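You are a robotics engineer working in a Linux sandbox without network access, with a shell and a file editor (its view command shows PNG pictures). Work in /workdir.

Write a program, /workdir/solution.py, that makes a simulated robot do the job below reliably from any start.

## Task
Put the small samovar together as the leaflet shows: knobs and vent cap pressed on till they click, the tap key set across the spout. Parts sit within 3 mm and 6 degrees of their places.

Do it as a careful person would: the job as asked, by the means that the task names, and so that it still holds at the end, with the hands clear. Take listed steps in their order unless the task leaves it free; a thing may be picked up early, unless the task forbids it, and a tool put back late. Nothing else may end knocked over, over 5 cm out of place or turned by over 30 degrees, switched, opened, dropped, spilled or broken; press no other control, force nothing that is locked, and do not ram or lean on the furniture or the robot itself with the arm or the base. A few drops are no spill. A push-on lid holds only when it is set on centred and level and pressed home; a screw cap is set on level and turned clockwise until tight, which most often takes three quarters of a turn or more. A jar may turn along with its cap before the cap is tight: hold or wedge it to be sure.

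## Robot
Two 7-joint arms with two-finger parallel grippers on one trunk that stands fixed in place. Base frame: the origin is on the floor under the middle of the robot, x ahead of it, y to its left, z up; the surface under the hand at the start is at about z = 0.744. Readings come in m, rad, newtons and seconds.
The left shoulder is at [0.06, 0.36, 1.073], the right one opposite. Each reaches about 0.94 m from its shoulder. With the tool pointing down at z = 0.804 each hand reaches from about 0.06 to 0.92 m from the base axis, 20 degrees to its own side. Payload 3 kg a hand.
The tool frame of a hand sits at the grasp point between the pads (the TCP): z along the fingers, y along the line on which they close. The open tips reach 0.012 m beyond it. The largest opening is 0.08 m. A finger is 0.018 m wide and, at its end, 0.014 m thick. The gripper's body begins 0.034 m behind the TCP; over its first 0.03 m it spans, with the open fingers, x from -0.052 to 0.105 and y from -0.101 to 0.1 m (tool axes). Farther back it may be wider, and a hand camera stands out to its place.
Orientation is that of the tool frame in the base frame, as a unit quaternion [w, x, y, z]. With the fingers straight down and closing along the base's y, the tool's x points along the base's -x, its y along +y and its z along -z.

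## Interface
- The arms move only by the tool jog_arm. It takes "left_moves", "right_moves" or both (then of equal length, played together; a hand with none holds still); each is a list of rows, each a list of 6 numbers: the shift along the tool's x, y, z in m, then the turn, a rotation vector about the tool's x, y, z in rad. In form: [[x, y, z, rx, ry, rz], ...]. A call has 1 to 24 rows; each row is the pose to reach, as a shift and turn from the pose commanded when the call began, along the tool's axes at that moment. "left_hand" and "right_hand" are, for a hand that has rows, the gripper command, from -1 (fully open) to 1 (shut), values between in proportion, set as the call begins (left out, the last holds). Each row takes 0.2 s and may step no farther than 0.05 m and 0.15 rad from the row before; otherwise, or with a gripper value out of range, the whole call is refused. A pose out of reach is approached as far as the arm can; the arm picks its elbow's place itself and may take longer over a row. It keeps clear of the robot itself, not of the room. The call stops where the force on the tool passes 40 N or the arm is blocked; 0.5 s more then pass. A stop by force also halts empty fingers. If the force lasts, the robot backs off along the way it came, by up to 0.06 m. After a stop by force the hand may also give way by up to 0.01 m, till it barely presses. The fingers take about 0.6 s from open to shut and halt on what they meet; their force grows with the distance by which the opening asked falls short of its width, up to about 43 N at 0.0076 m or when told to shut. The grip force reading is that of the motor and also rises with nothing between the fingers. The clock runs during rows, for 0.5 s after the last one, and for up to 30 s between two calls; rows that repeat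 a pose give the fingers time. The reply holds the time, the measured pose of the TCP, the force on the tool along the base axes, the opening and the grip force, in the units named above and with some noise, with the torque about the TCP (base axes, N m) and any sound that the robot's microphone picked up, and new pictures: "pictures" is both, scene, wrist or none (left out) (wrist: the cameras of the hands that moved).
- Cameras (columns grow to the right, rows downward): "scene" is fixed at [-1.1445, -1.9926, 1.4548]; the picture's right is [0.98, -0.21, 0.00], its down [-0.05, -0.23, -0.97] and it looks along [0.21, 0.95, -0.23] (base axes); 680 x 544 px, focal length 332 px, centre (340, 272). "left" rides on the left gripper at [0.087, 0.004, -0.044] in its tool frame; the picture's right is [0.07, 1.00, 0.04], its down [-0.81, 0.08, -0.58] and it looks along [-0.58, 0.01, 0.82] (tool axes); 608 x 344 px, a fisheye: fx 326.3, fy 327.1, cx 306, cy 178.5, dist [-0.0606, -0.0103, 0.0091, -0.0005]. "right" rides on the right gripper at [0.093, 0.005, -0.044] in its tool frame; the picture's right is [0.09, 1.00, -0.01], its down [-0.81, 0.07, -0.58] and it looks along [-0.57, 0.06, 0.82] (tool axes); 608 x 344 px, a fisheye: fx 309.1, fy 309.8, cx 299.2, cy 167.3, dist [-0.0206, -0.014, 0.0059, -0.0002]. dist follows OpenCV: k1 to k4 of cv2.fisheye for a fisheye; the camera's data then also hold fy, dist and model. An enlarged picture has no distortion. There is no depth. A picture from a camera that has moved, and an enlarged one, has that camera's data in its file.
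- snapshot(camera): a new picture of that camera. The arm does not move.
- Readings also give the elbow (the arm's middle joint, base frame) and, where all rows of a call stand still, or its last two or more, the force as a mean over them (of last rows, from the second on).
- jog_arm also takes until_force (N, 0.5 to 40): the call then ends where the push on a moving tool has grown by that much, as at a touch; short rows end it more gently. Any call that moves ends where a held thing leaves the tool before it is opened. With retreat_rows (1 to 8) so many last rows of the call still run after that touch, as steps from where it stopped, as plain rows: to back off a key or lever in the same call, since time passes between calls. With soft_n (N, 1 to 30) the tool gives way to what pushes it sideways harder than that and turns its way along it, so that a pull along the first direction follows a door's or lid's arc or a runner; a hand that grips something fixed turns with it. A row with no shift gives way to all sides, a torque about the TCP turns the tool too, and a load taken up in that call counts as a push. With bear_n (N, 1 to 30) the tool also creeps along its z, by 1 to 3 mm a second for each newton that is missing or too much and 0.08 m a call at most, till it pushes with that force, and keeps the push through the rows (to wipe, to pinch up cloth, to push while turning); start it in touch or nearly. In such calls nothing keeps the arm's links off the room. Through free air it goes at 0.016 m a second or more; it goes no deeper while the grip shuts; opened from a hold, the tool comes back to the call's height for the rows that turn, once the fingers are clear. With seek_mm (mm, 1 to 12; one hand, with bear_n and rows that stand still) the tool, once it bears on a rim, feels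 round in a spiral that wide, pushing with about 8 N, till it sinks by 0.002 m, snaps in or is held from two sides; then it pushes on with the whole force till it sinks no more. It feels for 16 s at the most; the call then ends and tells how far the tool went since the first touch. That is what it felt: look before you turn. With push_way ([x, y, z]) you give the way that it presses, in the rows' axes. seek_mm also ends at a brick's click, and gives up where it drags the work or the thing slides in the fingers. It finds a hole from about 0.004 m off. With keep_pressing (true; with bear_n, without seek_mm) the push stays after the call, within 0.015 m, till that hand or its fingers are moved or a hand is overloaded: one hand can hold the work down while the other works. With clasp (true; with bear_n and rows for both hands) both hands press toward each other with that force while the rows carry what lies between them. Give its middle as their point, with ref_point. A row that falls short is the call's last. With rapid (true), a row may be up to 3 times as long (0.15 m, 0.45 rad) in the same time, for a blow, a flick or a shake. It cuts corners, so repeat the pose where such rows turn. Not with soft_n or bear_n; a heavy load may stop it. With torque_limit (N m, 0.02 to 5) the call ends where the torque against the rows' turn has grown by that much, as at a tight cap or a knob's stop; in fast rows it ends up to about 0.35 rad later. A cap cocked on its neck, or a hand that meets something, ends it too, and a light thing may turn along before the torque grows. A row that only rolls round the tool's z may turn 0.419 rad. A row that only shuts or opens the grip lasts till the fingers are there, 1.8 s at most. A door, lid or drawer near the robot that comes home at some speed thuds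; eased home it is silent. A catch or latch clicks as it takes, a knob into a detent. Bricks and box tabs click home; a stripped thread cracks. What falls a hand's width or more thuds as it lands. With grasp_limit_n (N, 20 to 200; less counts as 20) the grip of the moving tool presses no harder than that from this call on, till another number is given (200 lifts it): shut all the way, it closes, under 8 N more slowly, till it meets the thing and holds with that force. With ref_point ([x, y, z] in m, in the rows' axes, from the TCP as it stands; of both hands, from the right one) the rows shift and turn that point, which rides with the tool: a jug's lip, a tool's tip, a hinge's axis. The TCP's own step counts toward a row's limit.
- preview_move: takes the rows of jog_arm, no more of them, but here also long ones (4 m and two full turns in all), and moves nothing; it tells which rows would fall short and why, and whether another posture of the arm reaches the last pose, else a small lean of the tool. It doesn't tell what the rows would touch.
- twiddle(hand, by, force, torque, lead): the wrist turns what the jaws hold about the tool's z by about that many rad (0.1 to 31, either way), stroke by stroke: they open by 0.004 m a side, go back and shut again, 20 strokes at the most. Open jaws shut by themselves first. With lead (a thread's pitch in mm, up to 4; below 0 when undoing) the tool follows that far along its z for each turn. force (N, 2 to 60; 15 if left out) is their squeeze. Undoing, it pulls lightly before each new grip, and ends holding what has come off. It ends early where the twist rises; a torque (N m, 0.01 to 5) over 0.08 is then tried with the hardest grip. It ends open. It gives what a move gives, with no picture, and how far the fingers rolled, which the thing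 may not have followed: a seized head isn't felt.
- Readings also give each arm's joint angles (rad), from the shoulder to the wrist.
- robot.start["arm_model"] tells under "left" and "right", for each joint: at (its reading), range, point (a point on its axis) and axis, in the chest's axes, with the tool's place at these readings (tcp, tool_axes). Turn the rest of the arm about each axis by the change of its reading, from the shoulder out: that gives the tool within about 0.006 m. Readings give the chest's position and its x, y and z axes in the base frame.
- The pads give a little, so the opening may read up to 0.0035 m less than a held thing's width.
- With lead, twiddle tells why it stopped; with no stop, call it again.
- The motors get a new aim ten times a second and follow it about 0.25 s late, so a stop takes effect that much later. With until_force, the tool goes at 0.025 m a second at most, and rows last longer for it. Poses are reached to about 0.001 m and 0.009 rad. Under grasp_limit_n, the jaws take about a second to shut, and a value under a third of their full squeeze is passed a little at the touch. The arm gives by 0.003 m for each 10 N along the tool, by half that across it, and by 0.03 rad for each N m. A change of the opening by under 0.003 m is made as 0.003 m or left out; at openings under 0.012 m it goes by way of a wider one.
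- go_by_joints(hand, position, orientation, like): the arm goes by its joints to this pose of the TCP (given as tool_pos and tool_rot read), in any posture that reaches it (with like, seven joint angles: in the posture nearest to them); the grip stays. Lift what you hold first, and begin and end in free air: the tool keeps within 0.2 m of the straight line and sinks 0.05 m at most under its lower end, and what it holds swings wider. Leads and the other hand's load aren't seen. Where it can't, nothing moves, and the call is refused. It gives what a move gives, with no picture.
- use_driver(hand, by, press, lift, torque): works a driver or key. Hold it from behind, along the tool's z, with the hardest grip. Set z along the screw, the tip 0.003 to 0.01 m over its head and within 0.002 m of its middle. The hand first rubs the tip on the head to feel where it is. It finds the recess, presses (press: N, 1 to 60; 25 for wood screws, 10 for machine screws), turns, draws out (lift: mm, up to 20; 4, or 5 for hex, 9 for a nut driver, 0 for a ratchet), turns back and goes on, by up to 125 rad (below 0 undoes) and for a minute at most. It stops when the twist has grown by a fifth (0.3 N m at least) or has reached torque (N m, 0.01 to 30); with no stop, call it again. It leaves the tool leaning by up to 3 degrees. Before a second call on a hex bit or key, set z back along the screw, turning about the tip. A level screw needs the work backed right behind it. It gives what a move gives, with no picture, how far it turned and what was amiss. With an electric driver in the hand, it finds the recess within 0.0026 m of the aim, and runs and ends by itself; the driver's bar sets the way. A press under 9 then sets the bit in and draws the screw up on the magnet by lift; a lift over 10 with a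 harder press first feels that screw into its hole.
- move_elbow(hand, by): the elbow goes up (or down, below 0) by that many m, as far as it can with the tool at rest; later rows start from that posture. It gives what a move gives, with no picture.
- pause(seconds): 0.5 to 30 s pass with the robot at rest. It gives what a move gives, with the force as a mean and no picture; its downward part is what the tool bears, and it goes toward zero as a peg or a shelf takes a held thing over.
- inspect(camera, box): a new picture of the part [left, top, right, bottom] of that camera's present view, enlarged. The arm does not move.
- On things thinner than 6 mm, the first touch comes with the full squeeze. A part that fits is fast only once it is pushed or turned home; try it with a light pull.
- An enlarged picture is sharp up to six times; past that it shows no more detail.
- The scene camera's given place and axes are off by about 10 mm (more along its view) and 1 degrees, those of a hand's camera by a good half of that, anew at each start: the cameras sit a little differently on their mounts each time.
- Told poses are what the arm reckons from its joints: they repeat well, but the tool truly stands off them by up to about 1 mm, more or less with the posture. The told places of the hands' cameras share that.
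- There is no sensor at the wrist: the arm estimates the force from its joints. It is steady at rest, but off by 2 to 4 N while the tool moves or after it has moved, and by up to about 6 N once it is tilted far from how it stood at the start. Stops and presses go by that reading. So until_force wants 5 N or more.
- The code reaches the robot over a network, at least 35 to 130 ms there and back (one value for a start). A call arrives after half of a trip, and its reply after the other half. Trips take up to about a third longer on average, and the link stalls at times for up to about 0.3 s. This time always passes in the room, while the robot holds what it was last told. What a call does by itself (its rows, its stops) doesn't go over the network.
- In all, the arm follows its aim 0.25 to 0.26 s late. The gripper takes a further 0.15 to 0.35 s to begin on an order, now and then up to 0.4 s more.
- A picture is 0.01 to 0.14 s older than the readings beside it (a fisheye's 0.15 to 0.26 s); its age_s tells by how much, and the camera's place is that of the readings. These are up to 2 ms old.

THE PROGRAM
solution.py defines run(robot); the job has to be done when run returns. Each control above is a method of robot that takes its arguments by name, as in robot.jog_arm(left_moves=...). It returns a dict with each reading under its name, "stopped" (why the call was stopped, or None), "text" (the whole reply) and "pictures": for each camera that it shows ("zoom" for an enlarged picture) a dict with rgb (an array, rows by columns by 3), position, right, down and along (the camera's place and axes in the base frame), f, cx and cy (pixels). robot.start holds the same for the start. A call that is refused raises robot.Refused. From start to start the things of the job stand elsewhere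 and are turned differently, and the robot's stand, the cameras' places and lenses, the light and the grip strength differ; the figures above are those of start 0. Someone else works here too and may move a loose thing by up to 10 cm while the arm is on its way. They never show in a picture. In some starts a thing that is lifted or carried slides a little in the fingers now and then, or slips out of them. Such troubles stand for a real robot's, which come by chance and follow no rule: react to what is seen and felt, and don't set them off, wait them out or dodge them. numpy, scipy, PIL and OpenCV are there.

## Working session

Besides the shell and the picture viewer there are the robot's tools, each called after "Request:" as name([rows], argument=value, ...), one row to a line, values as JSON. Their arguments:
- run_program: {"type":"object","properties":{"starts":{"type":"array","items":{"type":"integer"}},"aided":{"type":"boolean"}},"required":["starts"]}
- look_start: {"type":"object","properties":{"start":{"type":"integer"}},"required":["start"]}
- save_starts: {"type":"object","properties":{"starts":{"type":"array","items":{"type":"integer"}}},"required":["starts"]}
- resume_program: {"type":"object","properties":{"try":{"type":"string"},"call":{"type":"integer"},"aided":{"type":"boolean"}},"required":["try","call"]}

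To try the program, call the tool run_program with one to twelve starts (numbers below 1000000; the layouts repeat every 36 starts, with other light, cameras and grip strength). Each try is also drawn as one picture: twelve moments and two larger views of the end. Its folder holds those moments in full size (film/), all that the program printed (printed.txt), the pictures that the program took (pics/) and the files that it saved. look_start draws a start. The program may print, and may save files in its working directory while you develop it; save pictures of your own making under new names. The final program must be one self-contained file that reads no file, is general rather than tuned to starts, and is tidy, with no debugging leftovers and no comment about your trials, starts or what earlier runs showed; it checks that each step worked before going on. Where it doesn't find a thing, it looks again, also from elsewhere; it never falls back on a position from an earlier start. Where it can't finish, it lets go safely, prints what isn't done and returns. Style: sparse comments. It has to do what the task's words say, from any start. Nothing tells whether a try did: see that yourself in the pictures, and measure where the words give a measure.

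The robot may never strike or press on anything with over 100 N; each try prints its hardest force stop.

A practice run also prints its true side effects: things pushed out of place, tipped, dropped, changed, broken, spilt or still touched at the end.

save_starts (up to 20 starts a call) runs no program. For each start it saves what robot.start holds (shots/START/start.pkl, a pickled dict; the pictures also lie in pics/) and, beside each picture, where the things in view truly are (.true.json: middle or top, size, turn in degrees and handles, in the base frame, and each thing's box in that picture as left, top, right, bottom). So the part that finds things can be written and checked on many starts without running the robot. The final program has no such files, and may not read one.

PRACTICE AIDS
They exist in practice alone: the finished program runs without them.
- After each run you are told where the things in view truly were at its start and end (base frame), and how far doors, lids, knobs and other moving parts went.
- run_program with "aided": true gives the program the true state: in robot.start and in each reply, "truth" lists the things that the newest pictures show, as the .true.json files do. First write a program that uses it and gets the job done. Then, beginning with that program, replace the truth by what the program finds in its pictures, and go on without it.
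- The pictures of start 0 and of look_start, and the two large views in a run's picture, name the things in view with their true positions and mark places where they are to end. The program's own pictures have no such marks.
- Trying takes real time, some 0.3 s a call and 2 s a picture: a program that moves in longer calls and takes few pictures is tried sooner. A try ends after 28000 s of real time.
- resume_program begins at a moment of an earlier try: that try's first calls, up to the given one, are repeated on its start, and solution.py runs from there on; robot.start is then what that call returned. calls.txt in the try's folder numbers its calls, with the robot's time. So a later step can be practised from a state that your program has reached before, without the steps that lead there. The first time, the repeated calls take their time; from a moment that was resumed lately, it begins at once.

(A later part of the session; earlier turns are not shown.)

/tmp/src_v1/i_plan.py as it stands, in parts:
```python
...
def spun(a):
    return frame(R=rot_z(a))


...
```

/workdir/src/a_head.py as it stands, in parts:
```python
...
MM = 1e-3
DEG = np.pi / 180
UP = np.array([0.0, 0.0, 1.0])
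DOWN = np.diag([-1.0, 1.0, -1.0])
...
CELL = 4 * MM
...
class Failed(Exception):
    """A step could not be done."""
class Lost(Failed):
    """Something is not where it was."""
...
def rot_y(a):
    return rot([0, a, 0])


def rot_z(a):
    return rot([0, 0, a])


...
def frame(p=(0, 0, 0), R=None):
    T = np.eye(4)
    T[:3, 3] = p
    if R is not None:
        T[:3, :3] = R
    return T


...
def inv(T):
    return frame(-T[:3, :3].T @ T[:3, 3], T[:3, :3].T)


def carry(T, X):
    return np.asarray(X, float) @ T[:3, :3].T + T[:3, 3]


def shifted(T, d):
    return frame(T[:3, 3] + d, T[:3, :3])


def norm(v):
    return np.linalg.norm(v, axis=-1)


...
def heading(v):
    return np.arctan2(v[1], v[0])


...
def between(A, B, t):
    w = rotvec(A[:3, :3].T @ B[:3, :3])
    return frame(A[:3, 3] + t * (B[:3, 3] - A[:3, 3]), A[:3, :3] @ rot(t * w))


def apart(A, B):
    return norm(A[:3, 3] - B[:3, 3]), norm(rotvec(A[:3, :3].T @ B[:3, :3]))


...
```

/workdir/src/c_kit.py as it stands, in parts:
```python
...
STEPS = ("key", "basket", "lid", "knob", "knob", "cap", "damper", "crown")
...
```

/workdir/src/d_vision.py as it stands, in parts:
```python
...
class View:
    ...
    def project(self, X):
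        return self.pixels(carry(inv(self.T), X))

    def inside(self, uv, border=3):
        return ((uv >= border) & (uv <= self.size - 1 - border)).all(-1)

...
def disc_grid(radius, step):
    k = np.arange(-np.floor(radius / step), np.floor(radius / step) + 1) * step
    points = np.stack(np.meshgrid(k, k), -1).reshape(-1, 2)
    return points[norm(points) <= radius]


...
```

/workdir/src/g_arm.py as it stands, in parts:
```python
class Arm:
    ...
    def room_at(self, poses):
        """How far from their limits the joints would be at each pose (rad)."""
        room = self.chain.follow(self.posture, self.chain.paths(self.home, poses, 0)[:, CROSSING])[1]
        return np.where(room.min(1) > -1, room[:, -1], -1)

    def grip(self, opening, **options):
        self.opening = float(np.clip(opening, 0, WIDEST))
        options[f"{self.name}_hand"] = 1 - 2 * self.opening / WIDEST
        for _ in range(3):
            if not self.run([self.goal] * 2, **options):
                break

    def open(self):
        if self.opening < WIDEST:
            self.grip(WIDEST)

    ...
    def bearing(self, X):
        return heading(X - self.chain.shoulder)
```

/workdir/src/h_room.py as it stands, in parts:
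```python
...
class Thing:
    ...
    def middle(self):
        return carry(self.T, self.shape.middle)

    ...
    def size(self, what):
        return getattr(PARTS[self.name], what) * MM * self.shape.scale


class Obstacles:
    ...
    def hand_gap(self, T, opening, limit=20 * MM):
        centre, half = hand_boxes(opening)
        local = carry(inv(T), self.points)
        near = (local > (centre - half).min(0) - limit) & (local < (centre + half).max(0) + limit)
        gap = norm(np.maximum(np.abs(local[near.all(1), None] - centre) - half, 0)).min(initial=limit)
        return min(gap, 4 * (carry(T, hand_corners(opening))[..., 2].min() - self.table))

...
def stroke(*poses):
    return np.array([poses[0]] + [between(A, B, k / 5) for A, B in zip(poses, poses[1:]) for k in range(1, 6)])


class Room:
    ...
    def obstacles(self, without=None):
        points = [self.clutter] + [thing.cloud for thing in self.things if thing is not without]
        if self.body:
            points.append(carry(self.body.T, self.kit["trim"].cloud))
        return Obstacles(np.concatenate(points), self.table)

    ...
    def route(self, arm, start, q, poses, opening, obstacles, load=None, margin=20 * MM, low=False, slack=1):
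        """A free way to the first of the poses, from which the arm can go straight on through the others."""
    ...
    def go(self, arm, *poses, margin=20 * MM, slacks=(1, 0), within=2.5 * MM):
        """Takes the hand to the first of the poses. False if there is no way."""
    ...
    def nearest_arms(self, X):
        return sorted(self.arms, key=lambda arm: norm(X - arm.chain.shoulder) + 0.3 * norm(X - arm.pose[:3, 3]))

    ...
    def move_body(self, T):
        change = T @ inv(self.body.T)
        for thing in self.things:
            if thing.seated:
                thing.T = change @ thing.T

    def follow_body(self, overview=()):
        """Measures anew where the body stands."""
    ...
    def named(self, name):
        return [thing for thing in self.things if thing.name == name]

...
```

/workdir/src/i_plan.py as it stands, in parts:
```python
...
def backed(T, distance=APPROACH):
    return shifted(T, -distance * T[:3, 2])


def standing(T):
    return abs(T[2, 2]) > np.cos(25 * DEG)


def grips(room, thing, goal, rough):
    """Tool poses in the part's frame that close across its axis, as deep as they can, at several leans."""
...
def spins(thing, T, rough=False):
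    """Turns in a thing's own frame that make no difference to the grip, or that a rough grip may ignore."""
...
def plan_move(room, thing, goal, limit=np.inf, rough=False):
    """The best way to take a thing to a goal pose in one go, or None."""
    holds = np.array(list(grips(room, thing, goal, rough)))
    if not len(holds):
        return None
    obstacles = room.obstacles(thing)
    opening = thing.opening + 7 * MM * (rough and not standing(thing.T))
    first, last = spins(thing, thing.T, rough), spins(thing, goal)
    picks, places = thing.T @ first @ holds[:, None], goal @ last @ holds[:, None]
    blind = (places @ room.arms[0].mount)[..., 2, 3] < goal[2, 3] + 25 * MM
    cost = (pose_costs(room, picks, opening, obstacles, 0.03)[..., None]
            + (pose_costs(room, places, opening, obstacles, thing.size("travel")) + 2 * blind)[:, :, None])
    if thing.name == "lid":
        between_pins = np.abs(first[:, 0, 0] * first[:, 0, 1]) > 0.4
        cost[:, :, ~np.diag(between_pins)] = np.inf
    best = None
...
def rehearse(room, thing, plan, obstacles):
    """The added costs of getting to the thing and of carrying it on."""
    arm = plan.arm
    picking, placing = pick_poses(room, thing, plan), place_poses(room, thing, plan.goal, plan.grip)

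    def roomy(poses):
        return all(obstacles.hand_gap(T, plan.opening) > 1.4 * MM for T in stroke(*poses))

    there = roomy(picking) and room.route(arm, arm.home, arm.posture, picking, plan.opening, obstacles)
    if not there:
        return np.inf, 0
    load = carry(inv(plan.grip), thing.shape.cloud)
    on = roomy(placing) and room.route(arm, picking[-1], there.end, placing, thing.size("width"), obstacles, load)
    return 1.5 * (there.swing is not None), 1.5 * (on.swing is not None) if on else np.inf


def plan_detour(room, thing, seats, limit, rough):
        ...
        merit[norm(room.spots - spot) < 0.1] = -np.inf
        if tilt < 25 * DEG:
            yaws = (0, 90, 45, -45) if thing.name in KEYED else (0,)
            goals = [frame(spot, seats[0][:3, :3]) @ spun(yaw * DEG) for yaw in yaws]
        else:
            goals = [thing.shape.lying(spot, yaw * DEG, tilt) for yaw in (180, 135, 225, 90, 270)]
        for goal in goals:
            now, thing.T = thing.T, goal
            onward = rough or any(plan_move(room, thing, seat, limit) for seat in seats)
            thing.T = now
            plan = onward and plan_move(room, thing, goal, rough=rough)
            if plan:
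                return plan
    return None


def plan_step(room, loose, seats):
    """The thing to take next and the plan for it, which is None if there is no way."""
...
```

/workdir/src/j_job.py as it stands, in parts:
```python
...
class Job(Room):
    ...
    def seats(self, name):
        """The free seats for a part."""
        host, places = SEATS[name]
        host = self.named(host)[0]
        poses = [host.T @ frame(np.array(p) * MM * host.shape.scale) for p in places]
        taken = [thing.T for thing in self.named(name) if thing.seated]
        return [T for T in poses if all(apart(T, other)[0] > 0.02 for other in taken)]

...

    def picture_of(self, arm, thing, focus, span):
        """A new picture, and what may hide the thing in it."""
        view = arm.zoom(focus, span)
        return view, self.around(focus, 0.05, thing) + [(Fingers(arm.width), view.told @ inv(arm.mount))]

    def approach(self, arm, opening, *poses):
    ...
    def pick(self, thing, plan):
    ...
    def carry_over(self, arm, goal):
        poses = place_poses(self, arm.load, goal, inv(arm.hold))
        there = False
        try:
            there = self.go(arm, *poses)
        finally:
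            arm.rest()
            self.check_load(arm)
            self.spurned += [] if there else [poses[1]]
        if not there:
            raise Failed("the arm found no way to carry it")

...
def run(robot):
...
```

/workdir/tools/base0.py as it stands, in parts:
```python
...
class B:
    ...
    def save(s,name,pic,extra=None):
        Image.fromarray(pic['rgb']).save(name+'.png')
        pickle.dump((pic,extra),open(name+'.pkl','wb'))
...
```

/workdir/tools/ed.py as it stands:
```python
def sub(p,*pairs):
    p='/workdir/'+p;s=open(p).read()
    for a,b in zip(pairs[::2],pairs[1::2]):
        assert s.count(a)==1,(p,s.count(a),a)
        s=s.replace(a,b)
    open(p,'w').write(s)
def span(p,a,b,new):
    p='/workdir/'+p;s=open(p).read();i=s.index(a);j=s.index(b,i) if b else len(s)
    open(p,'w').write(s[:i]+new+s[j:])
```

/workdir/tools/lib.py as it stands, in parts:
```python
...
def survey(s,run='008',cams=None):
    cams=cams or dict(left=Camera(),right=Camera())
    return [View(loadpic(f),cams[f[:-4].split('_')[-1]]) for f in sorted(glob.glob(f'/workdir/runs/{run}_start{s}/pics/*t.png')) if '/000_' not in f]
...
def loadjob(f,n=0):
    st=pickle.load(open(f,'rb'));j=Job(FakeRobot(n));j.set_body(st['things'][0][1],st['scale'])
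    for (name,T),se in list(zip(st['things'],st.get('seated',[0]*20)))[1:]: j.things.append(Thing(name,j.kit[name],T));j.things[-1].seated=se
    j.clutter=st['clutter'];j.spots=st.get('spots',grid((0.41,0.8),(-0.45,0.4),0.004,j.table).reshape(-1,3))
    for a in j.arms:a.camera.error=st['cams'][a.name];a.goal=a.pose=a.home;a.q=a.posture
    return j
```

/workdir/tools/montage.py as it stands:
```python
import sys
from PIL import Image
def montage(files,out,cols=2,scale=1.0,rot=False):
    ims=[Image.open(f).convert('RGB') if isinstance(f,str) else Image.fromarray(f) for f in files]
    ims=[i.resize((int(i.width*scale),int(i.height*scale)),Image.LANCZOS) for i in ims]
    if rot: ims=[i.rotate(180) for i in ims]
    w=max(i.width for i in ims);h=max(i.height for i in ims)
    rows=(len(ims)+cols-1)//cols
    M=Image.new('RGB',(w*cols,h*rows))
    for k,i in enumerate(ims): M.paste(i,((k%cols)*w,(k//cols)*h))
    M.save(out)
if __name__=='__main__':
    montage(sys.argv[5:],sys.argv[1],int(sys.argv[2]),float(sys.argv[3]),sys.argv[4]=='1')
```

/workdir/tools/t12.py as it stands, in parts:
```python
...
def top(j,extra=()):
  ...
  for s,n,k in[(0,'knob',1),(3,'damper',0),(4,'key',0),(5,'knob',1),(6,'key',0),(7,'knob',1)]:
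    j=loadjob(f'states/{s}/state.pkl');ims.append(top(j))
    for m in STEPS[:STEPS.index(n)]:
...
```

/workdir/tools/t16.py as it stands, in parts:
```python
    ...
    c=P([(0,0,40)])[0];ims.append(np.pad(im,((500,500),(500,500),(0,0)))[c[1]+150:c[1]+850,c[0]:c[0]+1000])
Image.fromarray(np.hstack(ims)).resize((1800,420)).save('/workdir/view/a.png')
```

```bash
        """Brings the part just over its seat. Gives the tool pose with the part home."""
        for _ in range(3):
            self.check_load(arm)
            self.look_at_load(arm)
            target = goal @ inv(arm.hold)
            if norm((arm.pose - target)[:2, 3]) < 4 * MM and apart(arm.pose, target)[1] < 3 * DEG:
                break
            arm.run([shifted(target, (travel + HOVER) * UP)], until_force=12)
        above = shifted(target, (travel + 4 * MM) * UP)
        arm.run([above], 8 * MM)
        arm.reach(above, 0.6 * MM)
        return target

    def look_at_result(self, arm, thing):
        view, others = self.picture_of(arm, thing, thing.middle, thing.shape.radius + 10 * MM)
        guesses = [shifted(thing.T, z * MM * UP) for z in (0, 3, 6)]
        thing.T, support = locate(thing.shape, guesses, [view], 3 * MM, (1.5, 1.5, 2, 2, 2, 4), others=others)
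        if support < 0.5:
            self.things.remove(thing)
            raise Lost("it is not seen on its seat")

    def press(self, arm, target):
        """Pushes down harder and harder till the part clicks, then eases off. Whether it clicked."""
        start, idle = arm.goal, arm.force[2]
        for extra in np.arange(-3, 10, 3) * MM:
            depth = start[2, 3] - target[2, 3] + extra
            if depth > 0 and (arm.clicked or arm.force[2] - idle > 29 or arm.run([shifted(start, -depth * UP)], MM)):
                break
        arm.run([shifted(start, (arm.pose[2, 3] - start[2, 3]) * UP)], 3 * MM)
        return arm.clicked

    def push_home(self, thing):
        """Presses a part that stands on its pin with the shut fingertips. Whether it is home."""
        seat = min(self.seats(thing.name), key=lambda T: apart(T, thing.T)[0])
        plan = plan_move(self, thing, seat) or plan_move(self, thing, seat, rough=True)
        if plan is None:
            raise Failed("no way was found to press it")
        arm, R = plan.arm, (plan.goal @ plan.grip)[:3, :3]
        tip = R @ np.array([np.clip(-40 * R[2, 0], -6, 6), 0, 12]) * MM
        target = frame(carry(seat, 2 * thing.shape.middle) - tip, R)
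        above = shifted(target, 25 * MM * UP)
        self.approach(arm, 0, above, shifted(target, 12 * MM * UP))
        arm.clicked = False
        arm.run([shifted(target, -3 * MM * UP)], 3 * MM, until_force=7)
        clicked = self.press(arm, target)
        arm.run([above, backed(above, 25 * MM)], 15 * MM)
        thing.T = seat
        if not clicked:
            arm.grip(thing.opening)
            self.look_at_result(arm, thing)
        return clicked or thing.T[2, 3] - seat[2, 3] < MM


def run(robot):
    job = Job(robot)
    try:
        job.assemble()
    except (Failed, robot.Refused) as trouble:
        print(f"Stopped: {trouble}. Not done: {', '.join(job.undone())}.")
    else:
        print("The samovar is put together.")
    job.stand_back()
''')
sub('src/a_head.py','import copy\n','import contextlib\nimport copy\n')
sub('src/h_room.py','''        if len(views) < 7 or np.sort(supports)[1] < 0.45:
            raise Failed("the body could not be measured")
        return overview
''','''        return overview if len(views) > 6 and np.sort(supports)[1] > 0.45 else None
''',
'''        """Finds the body, and by it the table's height, the parts' size and how the cameras sit."""
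''','''        """Finds the body, and by it the table's height, the parts' size and how the cameras sit.

        Gives the whole pictures of the table, or None if the pictures don't bear the result out.
        """
''',
'''    def rise(self, thing, T):
        """How far a thing at T has to go up to be free."""
        return thing.size("travel") + HOVER if T[2, 3] > self.table + 0.068 else 40 * MM
''','''    def on_table(self, T):
        return T[2, 3] < self.table + 0.068

    def rise(self, thing, T):
        """How far a thing at T has to go up to be free."""
        return 22 * MM if self.on_table(T) else thing.size("travel") + HOVER
''',
'''    @property
    def cloud(self):''','''    @property
    def spot(self):
        return np.r_[self.middle[:2], carry(self.T, self.shape.corners)[:, 2].min()]

    @property
    def cloud(self):''')
open('/workdir/tools/t10.py','w').write('''from lib import *
for f in sys.argv[1:]:
    j=loadjob(f if '/' in f else f'/workdir/tools/states/{f}/state.pkl');out=[];t0=time.time()
    for name in STEPS:
        for k in range(4):
            loose=[t for t in j.named(name) if not t.seated]
            if not loose:out.append(name+' MISSING');break
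            t,p=plan_step(j,loose,j.seats(name))
            if not p:out.append(name+' NOPLAN %s'%t.middle[:2]);t.T=j.seats(name)[0];t.seated=True;break
            det=j.on_table(p.goal)
            out.append('%s%s %s %.0f %.0f/%.0f'%(name[:2],'-ROUGH' if p.rough else '-det' if det else '',p.arm.name[0],p.cost,angle((t.T@p.grip)[:3,2],-UP)/DEG,angle((p.goal@p.grip)[:3,2],-UP)/DEG))
            t.T=p.goal
            if not det:t.seated=True;break
        else:out.append('LOOP');t.T=j.seats(name)[0];t.seated=True
    print(f,'%.0fs'%(time.time()-t0),'; '.join(out),flush=True)
''')
E
export OMP_NUM_THREADS=1; (timeout 550 python t10.py 0 1 2 3 4 5 > /tmp/a.txt 2>&1 &) ; timeout 550 python t10.py 6 7 8 9 10 11; sleep 20; cat /tmp/a.txt
```

```text
6 12s key NOPLAN [ 0.852 -0.205]; ba r 1 10/10; li r 2 0/0; kn r 6 15/75; kn-det r 1 15/15; kn r 6 15/75; cap MISSING; da r 0 0/0; cr r 0 0/0
7 10s ke r 1 20/20; ba r 1 20/20; li l 3 10/10; kn l 6 25/65; knob NOPLAN [ 0.602 -0.219]; ca l 1 10/10; da l 0 0/0; cr r 1 20/20
8 15s ke r 3 30/30; ba r 1 10/10; li l 1 0/0; kn l 6 45/45; kn-det r 1 15/15; kn l 7 25/65; ca l 1 10/10; da l 0 0/0; cr r 0 20/20
9 9s ke l 1 20/20; ba r 1 10/10; li l 2 20/20; kn l 6 25/65; kn r 8 35/55; ca l 2 0/0; da r 0 10/10; cr r 0 10/10
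10 14s ke r 7 10/10; ba l 1 10/10; li l 1 0/0; kn l 5 25/65; kn-det l 1 5/5; kn l 5 15/75; ca l 2 10/10; da r 0 0/0; cr r 0 0/0
11 15s ke r 5 30/30; ba r 1 10/10; li l 2 0/0; kn l 5 25/65; kn-det l 0 15/15; kn l 6 15/75; ca r 2 20/20; da r 0 0/0; cr r 0 0/0
0 60s ke r 1 20/20; ba r 1 10/10; li r 2 0/0; kn r 6 15/75; kn-ROUGH r 2 15/15; kn r 5 25/65; ca r 2 10/10; da r 0 0/0; cr r 0 0/0
1 10s ke r 1 20/20; ba l 1 10/10; li l 2 10/10; kn r 4 25/65; kn l 4 25/65; ca l 2 10/10; da l 0 0/0; cr r 0 20/20
2 16s ke r 4 10/10; ba l 1 10/10; li l 2 20/20; kn r 4 25/65; kn r 9 15/75; ca l 2 0/0; da r 0 0/0; cr-det r 0 10/10; cr r 0 0/0
```

```bash
cd /workdir/tools; export OMP_NUM_THREADS=1; tail -n +4 /tmp/a.txt; cat > t12b.py <<'E'
from t12 import *
ims=[]
for arg in sys.argv[1:]:
    s,n,k=arg.split(',');k=int(k)
    j=loadjob(s if '/' in s else f'states/{s}/state.pkl');ims.append(top(j))
    for m in STEPS[:STEPS.index(n)]:
        for t in [t for t in j.named(m) if not t.seated][:1]:t.T=j.seats(m)[0];t.seated=True
    t=sorted(j.named(n),key=lambda t:t.middle[0])[k];ob=j.obstacles(t)
    holds=np.array(list(grips(j,t,t.T,True)));P=(t.T@spins(t,t.T,True)@holds[:,None]).reshape(-1,4,4)
    op=t.opening+7*MM*(not standing(t.T))
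    room=np.array([np.minimum(a.room_at(P),a.room_at(frame(0.03*UP)@P)) for a in j.arms]).max(0)
    gap=np.array([ob.hand_gap(T,op) for T in P])
    w=ob.gap(P[:, None, :3, 3] - np.array([0.135, 0.19, 0.245])[:, None] * P[:, None, :3, 2],0.06).min(1)>0.055
    print(arg,t.middle,len(P),'reach',(room>0.07).sum(),'gap',(gap>0.0015).sum(),gap.max(),'both',((room>0.07)&(gap>0.0015)).sum(),'+wrist',((room>0.07)&(gap>0.0015)&w).sum())
    for i in np.flatnonzero((room>0.07)&(gap>0.0015)&w)[:: max(1,((room>0.07)&(gap>0.0015)&w).sum()//8)]:
        T=P[i];print('  lean %.0f az %.0f room %.2f gap %.1f'%(np.arcsin(T[2,0])/DEG,heading(-T[:3,0])/DEG,room[i],gap[i]/MM),[[j.route(a,a.home,a.posture,(backed(T),T,shifted(T,0.022*UP)),op,ob,slack=sl) is not None for sl in(1,0,-9)] for a in j.arms])
Image.fromarray(np.hstack(ims)).save('/workdir/view/a.png')
E
python t12b.py 6,key,0 7,knob,1
```

```text
3 19s ke r 1 20/20; ba l 1 10/10; li l 3 10/10; kn-det r 1 5/5; kn r 5 15/75; kn-det l 1 5/5; kn r 6 15/75; ca r 1 10/10; damper NOPLAN [ 0.883 -0.102]; cr l 0 10/10
6,key,0 [ 0.852  -0.205   0.7589] 312 reach 100 gap 31 0.02 both 0 +wrist 0
7,knob,1 [ 0.666  -0.13    0.7547] 216 reach 181 gap 98 0.005199999999999871 both 92 +wrist 90
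  lean 45 az -115 room 0.92 gap 5.2 [[False, False, False], [True, True, True]]
  lean 30 az -40 room 0.77 gap 5.2 [[False, False, False], [True, True, True]]
  lean 30 az -175 room 0.63 gap 5.2 [[True, True, True], [True, True, True]]
  lean 15 az 5 room 0.81 gap 5.2 [[False, False, False], [True, True, True]]
  lean 15 az 170 room 0.87 gap 5.2 [[True, True, True], [True, True, True]]
  lean -0 az -25 room 0.93 gap 5.2 [[True, True, True], [True, True, True]]
  lean -0 az 140 room 0.94 gap 5.2 [[True, True, True], [True, True, True]]
  lean -15 az -55 room 0.62 gap 5.2 [[True, True, True], [True, True, True]]
  lean -15 az 155 room 0.87 gap 5.2 [[False, False, False], [True, True, True]]
```

View /workdir/view/a.png

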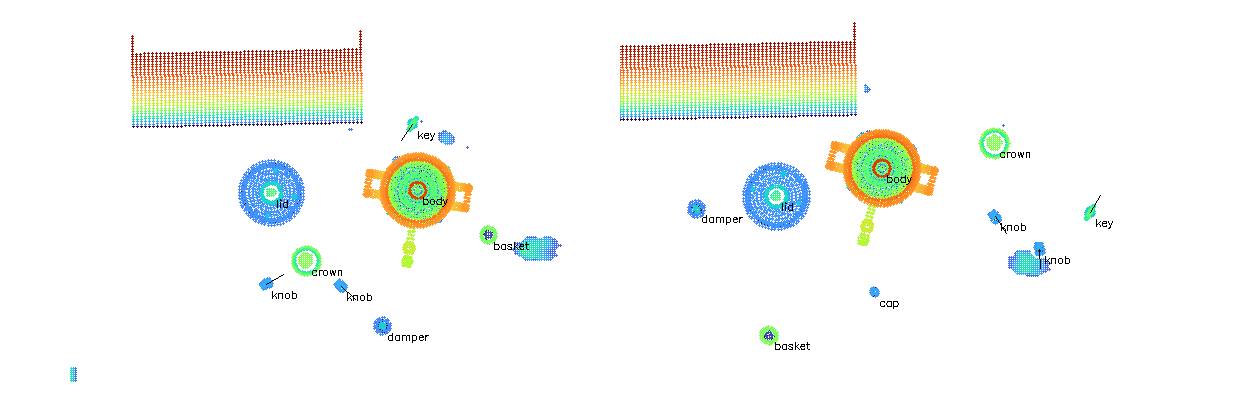

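```bash
cd /workdir/tools; export OMP_NUM_THREADS=1; tail -n +5 /tmp/a.txt; python t12b.py 7,knob,0 4,key,0 5,knob,1 3,damper,0; python - <<'E'
from lib import *
j=loadjob('states/7/state.pkl');ims=[]
for v in survey(7):
    u=v.project(np.array([0.58,-0.21,0.755])).astype(int)
    if v.inside(u,40):ims.append(cv2.resize(v.rgb[u[1]-40:u[1]+40,u[0]-40:u[0]+40],None,fx=3,fy=3,interpolation=cv2.INTER_CUBIC))
a=np.array(Image.open('/workdir/view/a.png'))[:330,620:];b=np.hstack(ims)[:,:a.shape[1]]
Image.fromarray(np.vstack([a,np.pad(b,((0,0),(0,a.shape[1]-b.shape[1]),(0,0)))])).save('/workdir/view/a.png')
E
```

```text
4 13s ke-ROUGH r 0 20/20; ke r 1 20/20; ba r 1 10/10; li l 1 0/0; kn r 4 25/65; kn l 6 45/45; ca r 2 0/0; da r 0 10/10; cr l 0 0/0
7,knob,0 [ 0.602  -0.219   0.7547] 216 reach 202 gap 13 0.005199999999999871 both 13 +wrist 13
  lean 45 az -42 room 0.86 gap 2.0 [[False, False, False], [True, True, True]]
  lean 45 az -27 room 0.80 gap 5.2 [[False, False, False], [True, True, True]]
  lean 45 az -12 room 0.74 gap 1.6 [[False, False, False], [True, True, True]]
  lean 30 az -42 room 0.99 gap 1.8 [[False, False, False], [True, True, True]]
  lean 30 az -27 room 0.95 gap 5.2 [[False, False, False], [True, True, True]]
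  lean 15 az -27 room 1.04 gap 5.2 [[False, False, False], [True, True, True]]
  lean 15 az -12 room 1.04 gap 2.1 [[False, False, False], [True, True, True]]
  lean 15 az 153 room 0.77 gap 3.2 [[True, True, True], [True, True, True]]
  lean 0 az -27 room 0.88 gap 5.1 [[True, True, True], [True, True, True]]
  lean 0 az 153 room 0.87 gap 3.3 [[True, True, True], [True, True, True]]
  lean -15 az -42 room 0.56 gap 2.9 [[True, True, True], [True, True, True]]
  lean -15 az -27 room 0.53 gap 5.2 [[True, True, True], [True, True, True]]
  lean -15 az -12 room 0.71 gap 3.4 [[True, True, True], [True, True, True]]
4,key,0 [ 0.875  -0.176   0.7741] 312 reach 70 gap 240 0.02 both 45 +wrist 45
  lean 60 az 135 room 0.25 gap 20.0 [[False, False, False], [True, True, True]]
  lean 60 az -105 room 0.13 gap 20.0 [[False, False, False], [True, True, True]]
  lean 50 az -120 room 0.44 gap 20.0 [[False, False, False], [True, True, True]]
  lean 40 az -180 room 0.57 gap 20.0 [[False, False, False], [True, True, True]]
  lean 30 az 150 room 0.35 gap 20.0 [[False, False, False], [True, True, True]]
  lean 20 az 150 room 0.18 gap 20.0 [[False, False, False], [True, True, True]]
  lean -20 az -30 room 0.18 gap 20.0 [[False, False, False], [True, True, True]]
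  lean -20 az 45 room 0.29 gap 20.0 [[False, False, False], [True, True, True]]
  lean -30 az -0 room 0.55 gap 20.0 [[False, False, False], [True, True, True]]
5,knob,1 [ 0.674  -0.095   0.7621] 216 reach 186 gap 13 0.005199999999999871 both 12 +wrist 12
  lean 45 az -106 room 0.91 gap 5.2 [[False, False, False], [True, True, True]]
  lean 45 az -91 room 0.88 gap 5.2 [[False, False, False], [True, True, True]]
  lean 45 az -76 room 0.82 gap 5.2 [[False, False, False], [True, True, True]]
  lean 45 az -61 room 0.74 gap 5.2 [[False, False, False], [True, True, True]]
  lean 45 az -46 room 0.60 gap 5.2 [[False, False, False], [True, True, True]]
  lean 45 az -31 room 0.29 gap 1.7 [[False, False, False], [False, False, False]]
  lean 30 az -121 room 0.20 gap 4.1 [[True, True, True], [True, True, True]]
  lean 30 az -106 room 0.56 gap 4.8 [[False, False, False], [True, True, True]]
  lean -15 az 74 room 0.94 gap 2.9 [[True, True, True], [True, True, True]]
  lean -15 az 89 room 0.93 gap 5.2 [[False, False, True], [True, True, True]]
  lean -15 az 104 room 0.91 gap 5.2 [[False, False, False], [True, True, True]]
  lean -15 az 119 room 0.89 gap 5.2 [[False, False, False], [True, True, True]]
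3,damper,0 [ 0.883  -0.102   0.7613] 312 reach 38 gap 10 0.008083134748677242 both 0 +wrist 0
```

View /workdir/view/a.png

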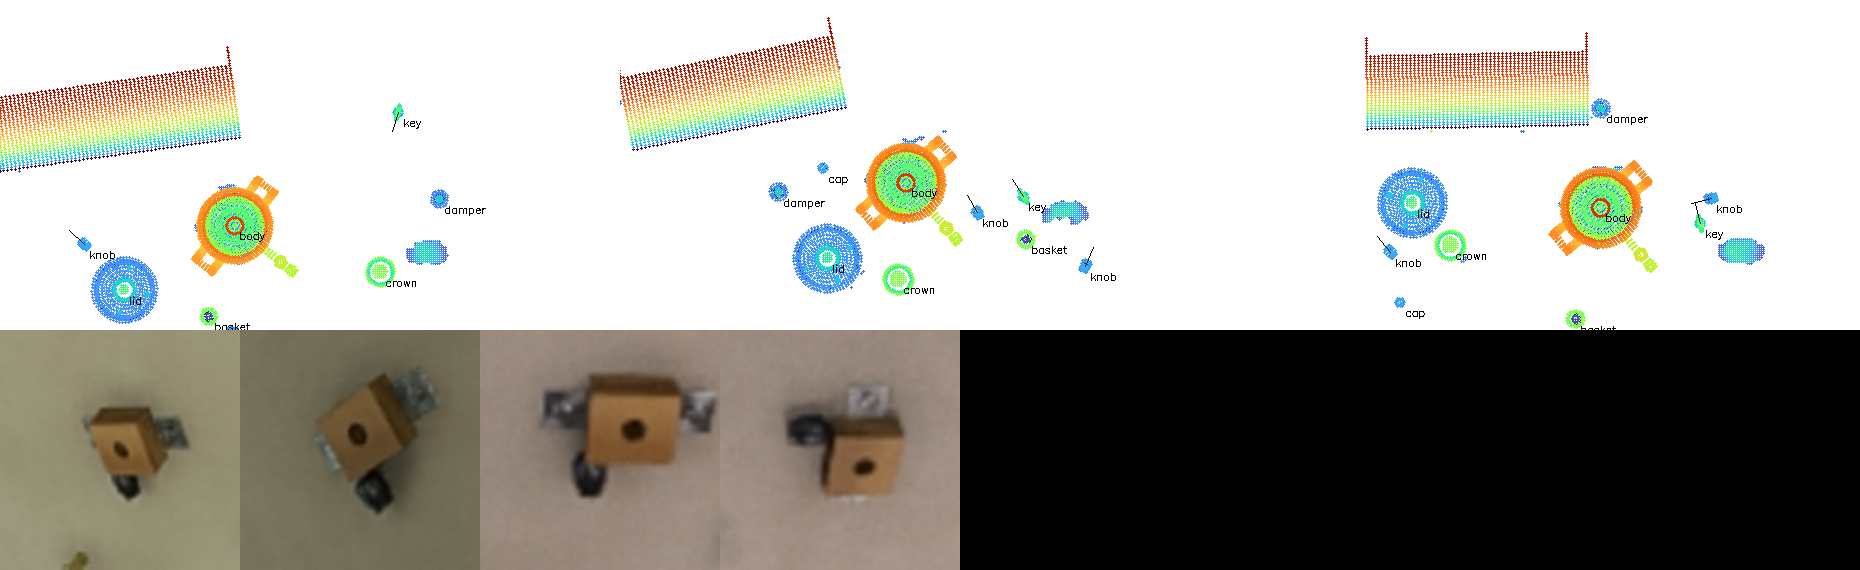

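```bash
cd /workdir/tools; export OMP_NUM_THREADS=1; pkill -f t10.py; python - <<'E'
from ed import *
sub('src/i_plan.py','spins(thing, thing.T, rough), spins(thing, goal)','spins(thing, thing.T, rough), spins(thing, goal, rough and goal is thing.T)',
'''    on = roomy(placing) and room.route(arm, picking[-1], there.end, placing, thing.size("width"), obstacles, load)
    return 1.5 * (there.swing is not None), 1.5 * (on.swing is not None) if on else np.inf
''','''    for k, start in enumerate((picking[-1], backed(picking[-1]))):
        on = (roomy(placing) and roomy((picking[-1], start))
              and room.route(arm, start, there.end, placing, thing.size("width"), obstacles, load))
        if on:
            return 1.5 * (there.swing is not None), 1.5 * (on.swing is not None) + k
    return 0, np.inf
''',
'''            onward = rough or any(plan_move''','''            onward = tilt > 160 * DEG or any(plan_move''')
open('/workdir/src/i_plan.py','a').write('''def plan_shift(room, loose):
    """A new pose for the body at which one of the loose things can be fitted, or None."""
    body, origin = room.body, room.body.T
    outline = np.r_[body.shape.cloud, room.kit["trim"].cloud]
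    others = cKDTree(np.concatenate([room.clutter] + [thing.cloud for thing in room.things if not thing.seated]))
    options = []
    for step, yaw in itertools.product(disc_grid(0.17, 0.04), (0, 0.5, -0.5, 1, -1)):
        goal = shifted(origin, np.r_[step, 0]) @ spun(yaw)
        away = min(norm(thing.middle - goal[:3, 3]) for thing in loose)
        astray = max(norm(goal[:2, 3] - (0.62, 0)), 0.12)
        if astray < 0.3 and norm(room.spots - goal[:3, 3]).min() < CELL:
            options.append((0.6 * norm(step) + 0.04 * abs(yaw) + astray - min(away, 0.3), goal))
    tried = [origin]
    for _, goal in sorted(options, key=lambda option: option[0]):
        way = np.concatenate([carry(T, outline) for T in stroke(origin, between(origin, goal, 0.5), goal)[1:]])
        if (all(apart(goal, T)[0] > 0.02 for T in tried) and len(tried) < 20
                and others.query(way, distance_upper_bound=0.01)[0].min() > 8 * MM):
            tried.append(goal)
            room.move_body(goal)
            plan = plan_step(room, loose, room.seats(loose[0].name))[1]
            room.move_body(origin)
            if plan:
                return goal
    return None


''')
sub('src/j_job.py','''                if plan is None:
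                    raise Lost("no way was found to bring it to its seat")
                self.pick(thing, plan)
''','''                if plan is None:
                    self.shift_body(plan_shift(self, loose))
                    continue
                self.pick(thing, plan)
''','''    def picture_of(''','''    def shift_body(self, goal):
        """Lifts the body a little by its chimney and stands it at the goal."""
        if goal is None:
            raise Lost("no way was found to bring it to its seat")
        body, lift, opening = self.body, 7 * MM * UP, 48 * MM
        for lean, arm, turn in itertools.product((0, 15), self.nearest_arms(body.middle), (0, 45, -45, 90, -90)):
            R = rot_z(arm.bearing(body.middle) + turn * DEG) @ rot_y(-lean * DEG) @ DOWN
            take = frame(carry(body.T, 2 * body.shape.middle), R)
            put = goal @ inv(body.T) @ take
            poses = backed(take), take, shifted(take, lift), shifted(put, lift), put, backed(put)
            if self.route(arm, arm.home, arm.posture, poses, opening, self.obstacles()):
                break
        else:
            raise Failed("the body bars the way and is out of reach")
        self.approach(arm, opening, *poses)
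        stop = arm.run([take], 10 * MM, until_force=12)
        if not stop:
            arm.grip(0, grasp_limit_n=45)
            stop = arm.run(poses[2:3], 3 * MM) or arm.run(poses[3:4], 8 * MM) or arm.run([put], 2 * MM)
            T = arm.pose @ inv(take) @ body.T
            self.move_body(frame(np.r_[T[:2, 3], self.table], rot_z(heading(T[:, 0]))))
            arm.grip(opening)
        arm.run([backed(arm.goal)], 15 * MM)
        if stop:
            raise Lost("the body did not get to its new place")
        self.follow_body()

    def picture_of(''')
E
(timeout 550 python t10.py 3 5 > /tmp/a.txt 2>&1 &) ; timeout 550 python t10.py 6 7; sleep 30; cat /tmp/a.txt
```

```text
6 12s key NOPLAN [ 0.852 -0.205]; ba r 1 10/10; li r 2 0/0; kn r 6 15/75; kn-det r 1 15/15; kn r 6 15/75; cap MISSING; da r 0 0/0; cr r 0 0/0
7 13s ke r 1 20/20; ba r 1 20/20; li l 3 10/10; kn l 6 25/65; kn-ROUGH l 2 15/15; kn l 5 25/65; ca l 1 10/10; da l 0 0/0; cr r 1 20/20
3 19s ke r 1 20/20; ba l 1 10/10; li l 3 10/10; kn-det r 1 5/5; kn r 5 15/75; kn-det l 1 5/5; kn r 6 15/75; ca r 1 10/10; damper NOPLAN [ 0.883 -0.102]; cr l 0 10/10
5 14s ke r 1 20/20; ba r 1 10/10; li l 1 0/0; kn r 6 25/65; kn-ROUGH l 8 30/30; kn r 7 15/75; ca l 2 10/10; da l 0 0/0; cr l 0 0/0
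```

```bash
cd /workdir/tools; export OMP_NUM_THREADS=1; python - <<'E'
from ed import *
sub('tools/t10.py','''            if not p:out''','''            if not p:
                g=plan_shift(j,loose)
                if g is not None:out.append('SHIFT %s %.0f'%(g[:2,3]-j.body.T[:2,3],apart(g,j.body.T)[1]/DEG));j.move_body(g);continue
            if not p:out''')
sub('src/j_job.py','''            there = self.go(arm, *poses)
''','''            there = self.go(arm, *poses) or (not arm.run([backed(arm.goal)], until_force=12) and self.go(arm, *poses))
''')
E
(timeout 550 python t10.py 3 > /tmp/a.txt 2>&1 &) ; timeout 550 python t10.py 6; sleep 60; cat /tmp/a.txt
```

```text
6 17s key NOPLAN [ 0.852 -0.205]; ba r 1 10/10; li r 2 0/0; kn r 6 15/75; kn-det r 1 15/15; kn r 6 15/75; cap MISSING; da r 0 0/0; cr r 0 0/0
3 25s ke r 1 20/20; ba l 1 10/10; li l 3 10/10; kn-det r 1 5/5; kn r 5 15/75; kn-det l 1 5/5; kn r 6 15/75; ca r 1 10/10; damper NOPLAN [ 0.883 -0.102]; cr l 0 10/10
```

```bash
cd /workdir/tools; export OMP_NUM_THREADS=1; python - <<'E'
from ed import *
sub('src/i_plan.py','''    others = cKDTree(np.concatenate([room.clutter]''','''    room.clutter = room.clutter[norm((room.clutter - origin[:3, 3])[:, :2]) > 0.09]
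    others = cKDTree(np.concatenate([room.clutter]''')
E
(timeout 550 python t10.py 3 > /tmp/a.txt 2>&1 &) ; timeout 550 python t10.py 6; sleep 40; cat /tmp/a.txt
```

```text
6 23s SHIFT [-0.12  0.12] 0; ke r 1 30/30; ba r 1 10/10; li l 1 0/0; kn-det r 1 15/15; kn r 6 15/75; SHIFT [0.12 0.  ] 0; kn l 6 25/65; cap MISSING; da r 0 0/0; cr l 0 10/10
3 51s ke r 1 20/20; ba l 1 10/10; li l 3 10/10; kn-det r 1 5/5; kn r 5 15/75; kn-det l 1 5/5; kn r 6 15/75; ca r 1 10/10; damper NOPLAN [ 0.883 -0.102]; cr l 0 10/10
```

```bash
cd /workdir/tools; export OMP_NUM_THREADS=1; cat > t17.py <<'E'
from lib import *
j=loadjob('states/3/state.pkl',3);ims=[]
t=j.named('damper')[0]
for v in survey(3):
    u=v.project(t.middle).astype(int)
    if v.inside(u,10):
        k=3;im=cv2.resize(v.rgb,None,fx=k,fy=k,interpolation=cv2.INTER_CUBIC)
        P=j.clutter[(j.clutter[:,0]>0.8)&(j.clutter[:,1]<-0.06)]
        for q in v.project(P):cv2.circle(im,tuple((q*k).astype(int)),1,(255,0,0),-1)
        ims.append(np.pad(im,((200,200),(200,200),(0,0)))[u[1]*k:u[1]*k+400,u[0]*k:u[0]*k+400])
Image.fromarray(np.hstack(ims)).save('/workdir/view/a.png')
j.body.T=shifted(j.body.T,[-0.2,0.2,0]);j.things=[j.body,t];ob=j.obstacles(t)
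holds=np.array(list(grips(j,t,t.T,True)));P=(t.T@spins(t,t.T,True)@holds[:,None]).reshape(-1,4,4)
room=np.array([np.minimum(a.room_at(P),a.room_at(frame(0.03*UP)@P)) for a in j.arms]).max(0)
for i in np.flatnonzero(room>0.0):
    T=P[i];print('(%.0f %.0f r%.2f g%.1f)'%(np.arcsin(T[2,0])/DEG,heading(-T[:3,0])/DEG,room[i],ob.hand_gap(T,t.opening)/MM),end=' ')
E
python t17.py
```

```text
(60 156 r0.24 g0.0) (60 171 r0.31 g0.0) (60 -174 r0.25 g0.0) (60 -114 r0.13 g0.0) (50 156 r0.21 g0.0) (50 171 r0.32 g0.0) (50 -174 r0.39 g0.0) (50 -114 r0.11 g0.0) (40 156 r0.14 g0.0) (40 171 r0.31 g0.0) (40 -174 r0.40 g0.0) (40 -159 r0.41 g0.0) (40 -114 r0.00 g0.0) (30 171 r0.18 g0.0) (30 -174 r0.28 g0.0) (30 -159 r0.31 g0.0) (30 -144 r0.04 g0.0) (-30 -9 r0.18 g0.0) (-30 6 r0.29 g0.0) (-30 21 r0.31 g0.0) (-30 36 r0.27 g0.0) (-30 51 r0.13 g0.0) (-40 -24 r0.13 g-47.4) (-40 -9 r0.31 g-47.4) (-40 6 r0.42 g-47.4) (-40 21 r0.44 g-47.4) (-40 36 r0.39 g-47.4) (-40 51 r0.29 g-47.4) (-40 66 r0.00 g-47.4) (-50 -24 r0.21 g-124.8) (-50 -9 r0.31 g-124.8) (-50 6 r0.38 g-124.8) (-50 21 r0.40 g-124.8) (-50 36 r0.36 g-124.8) (-50 51 r0.31 g-124.8) (-50 66 r0.11 g-124.8) (-60 -24 r0.17 g-195.8) (-60 6 r0.24 g-195.8) (-60 36 r0.26 g-195.8) (-60 51 r0.30 g-195.8) (-60 66 r0.13 g-195.8) 
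```

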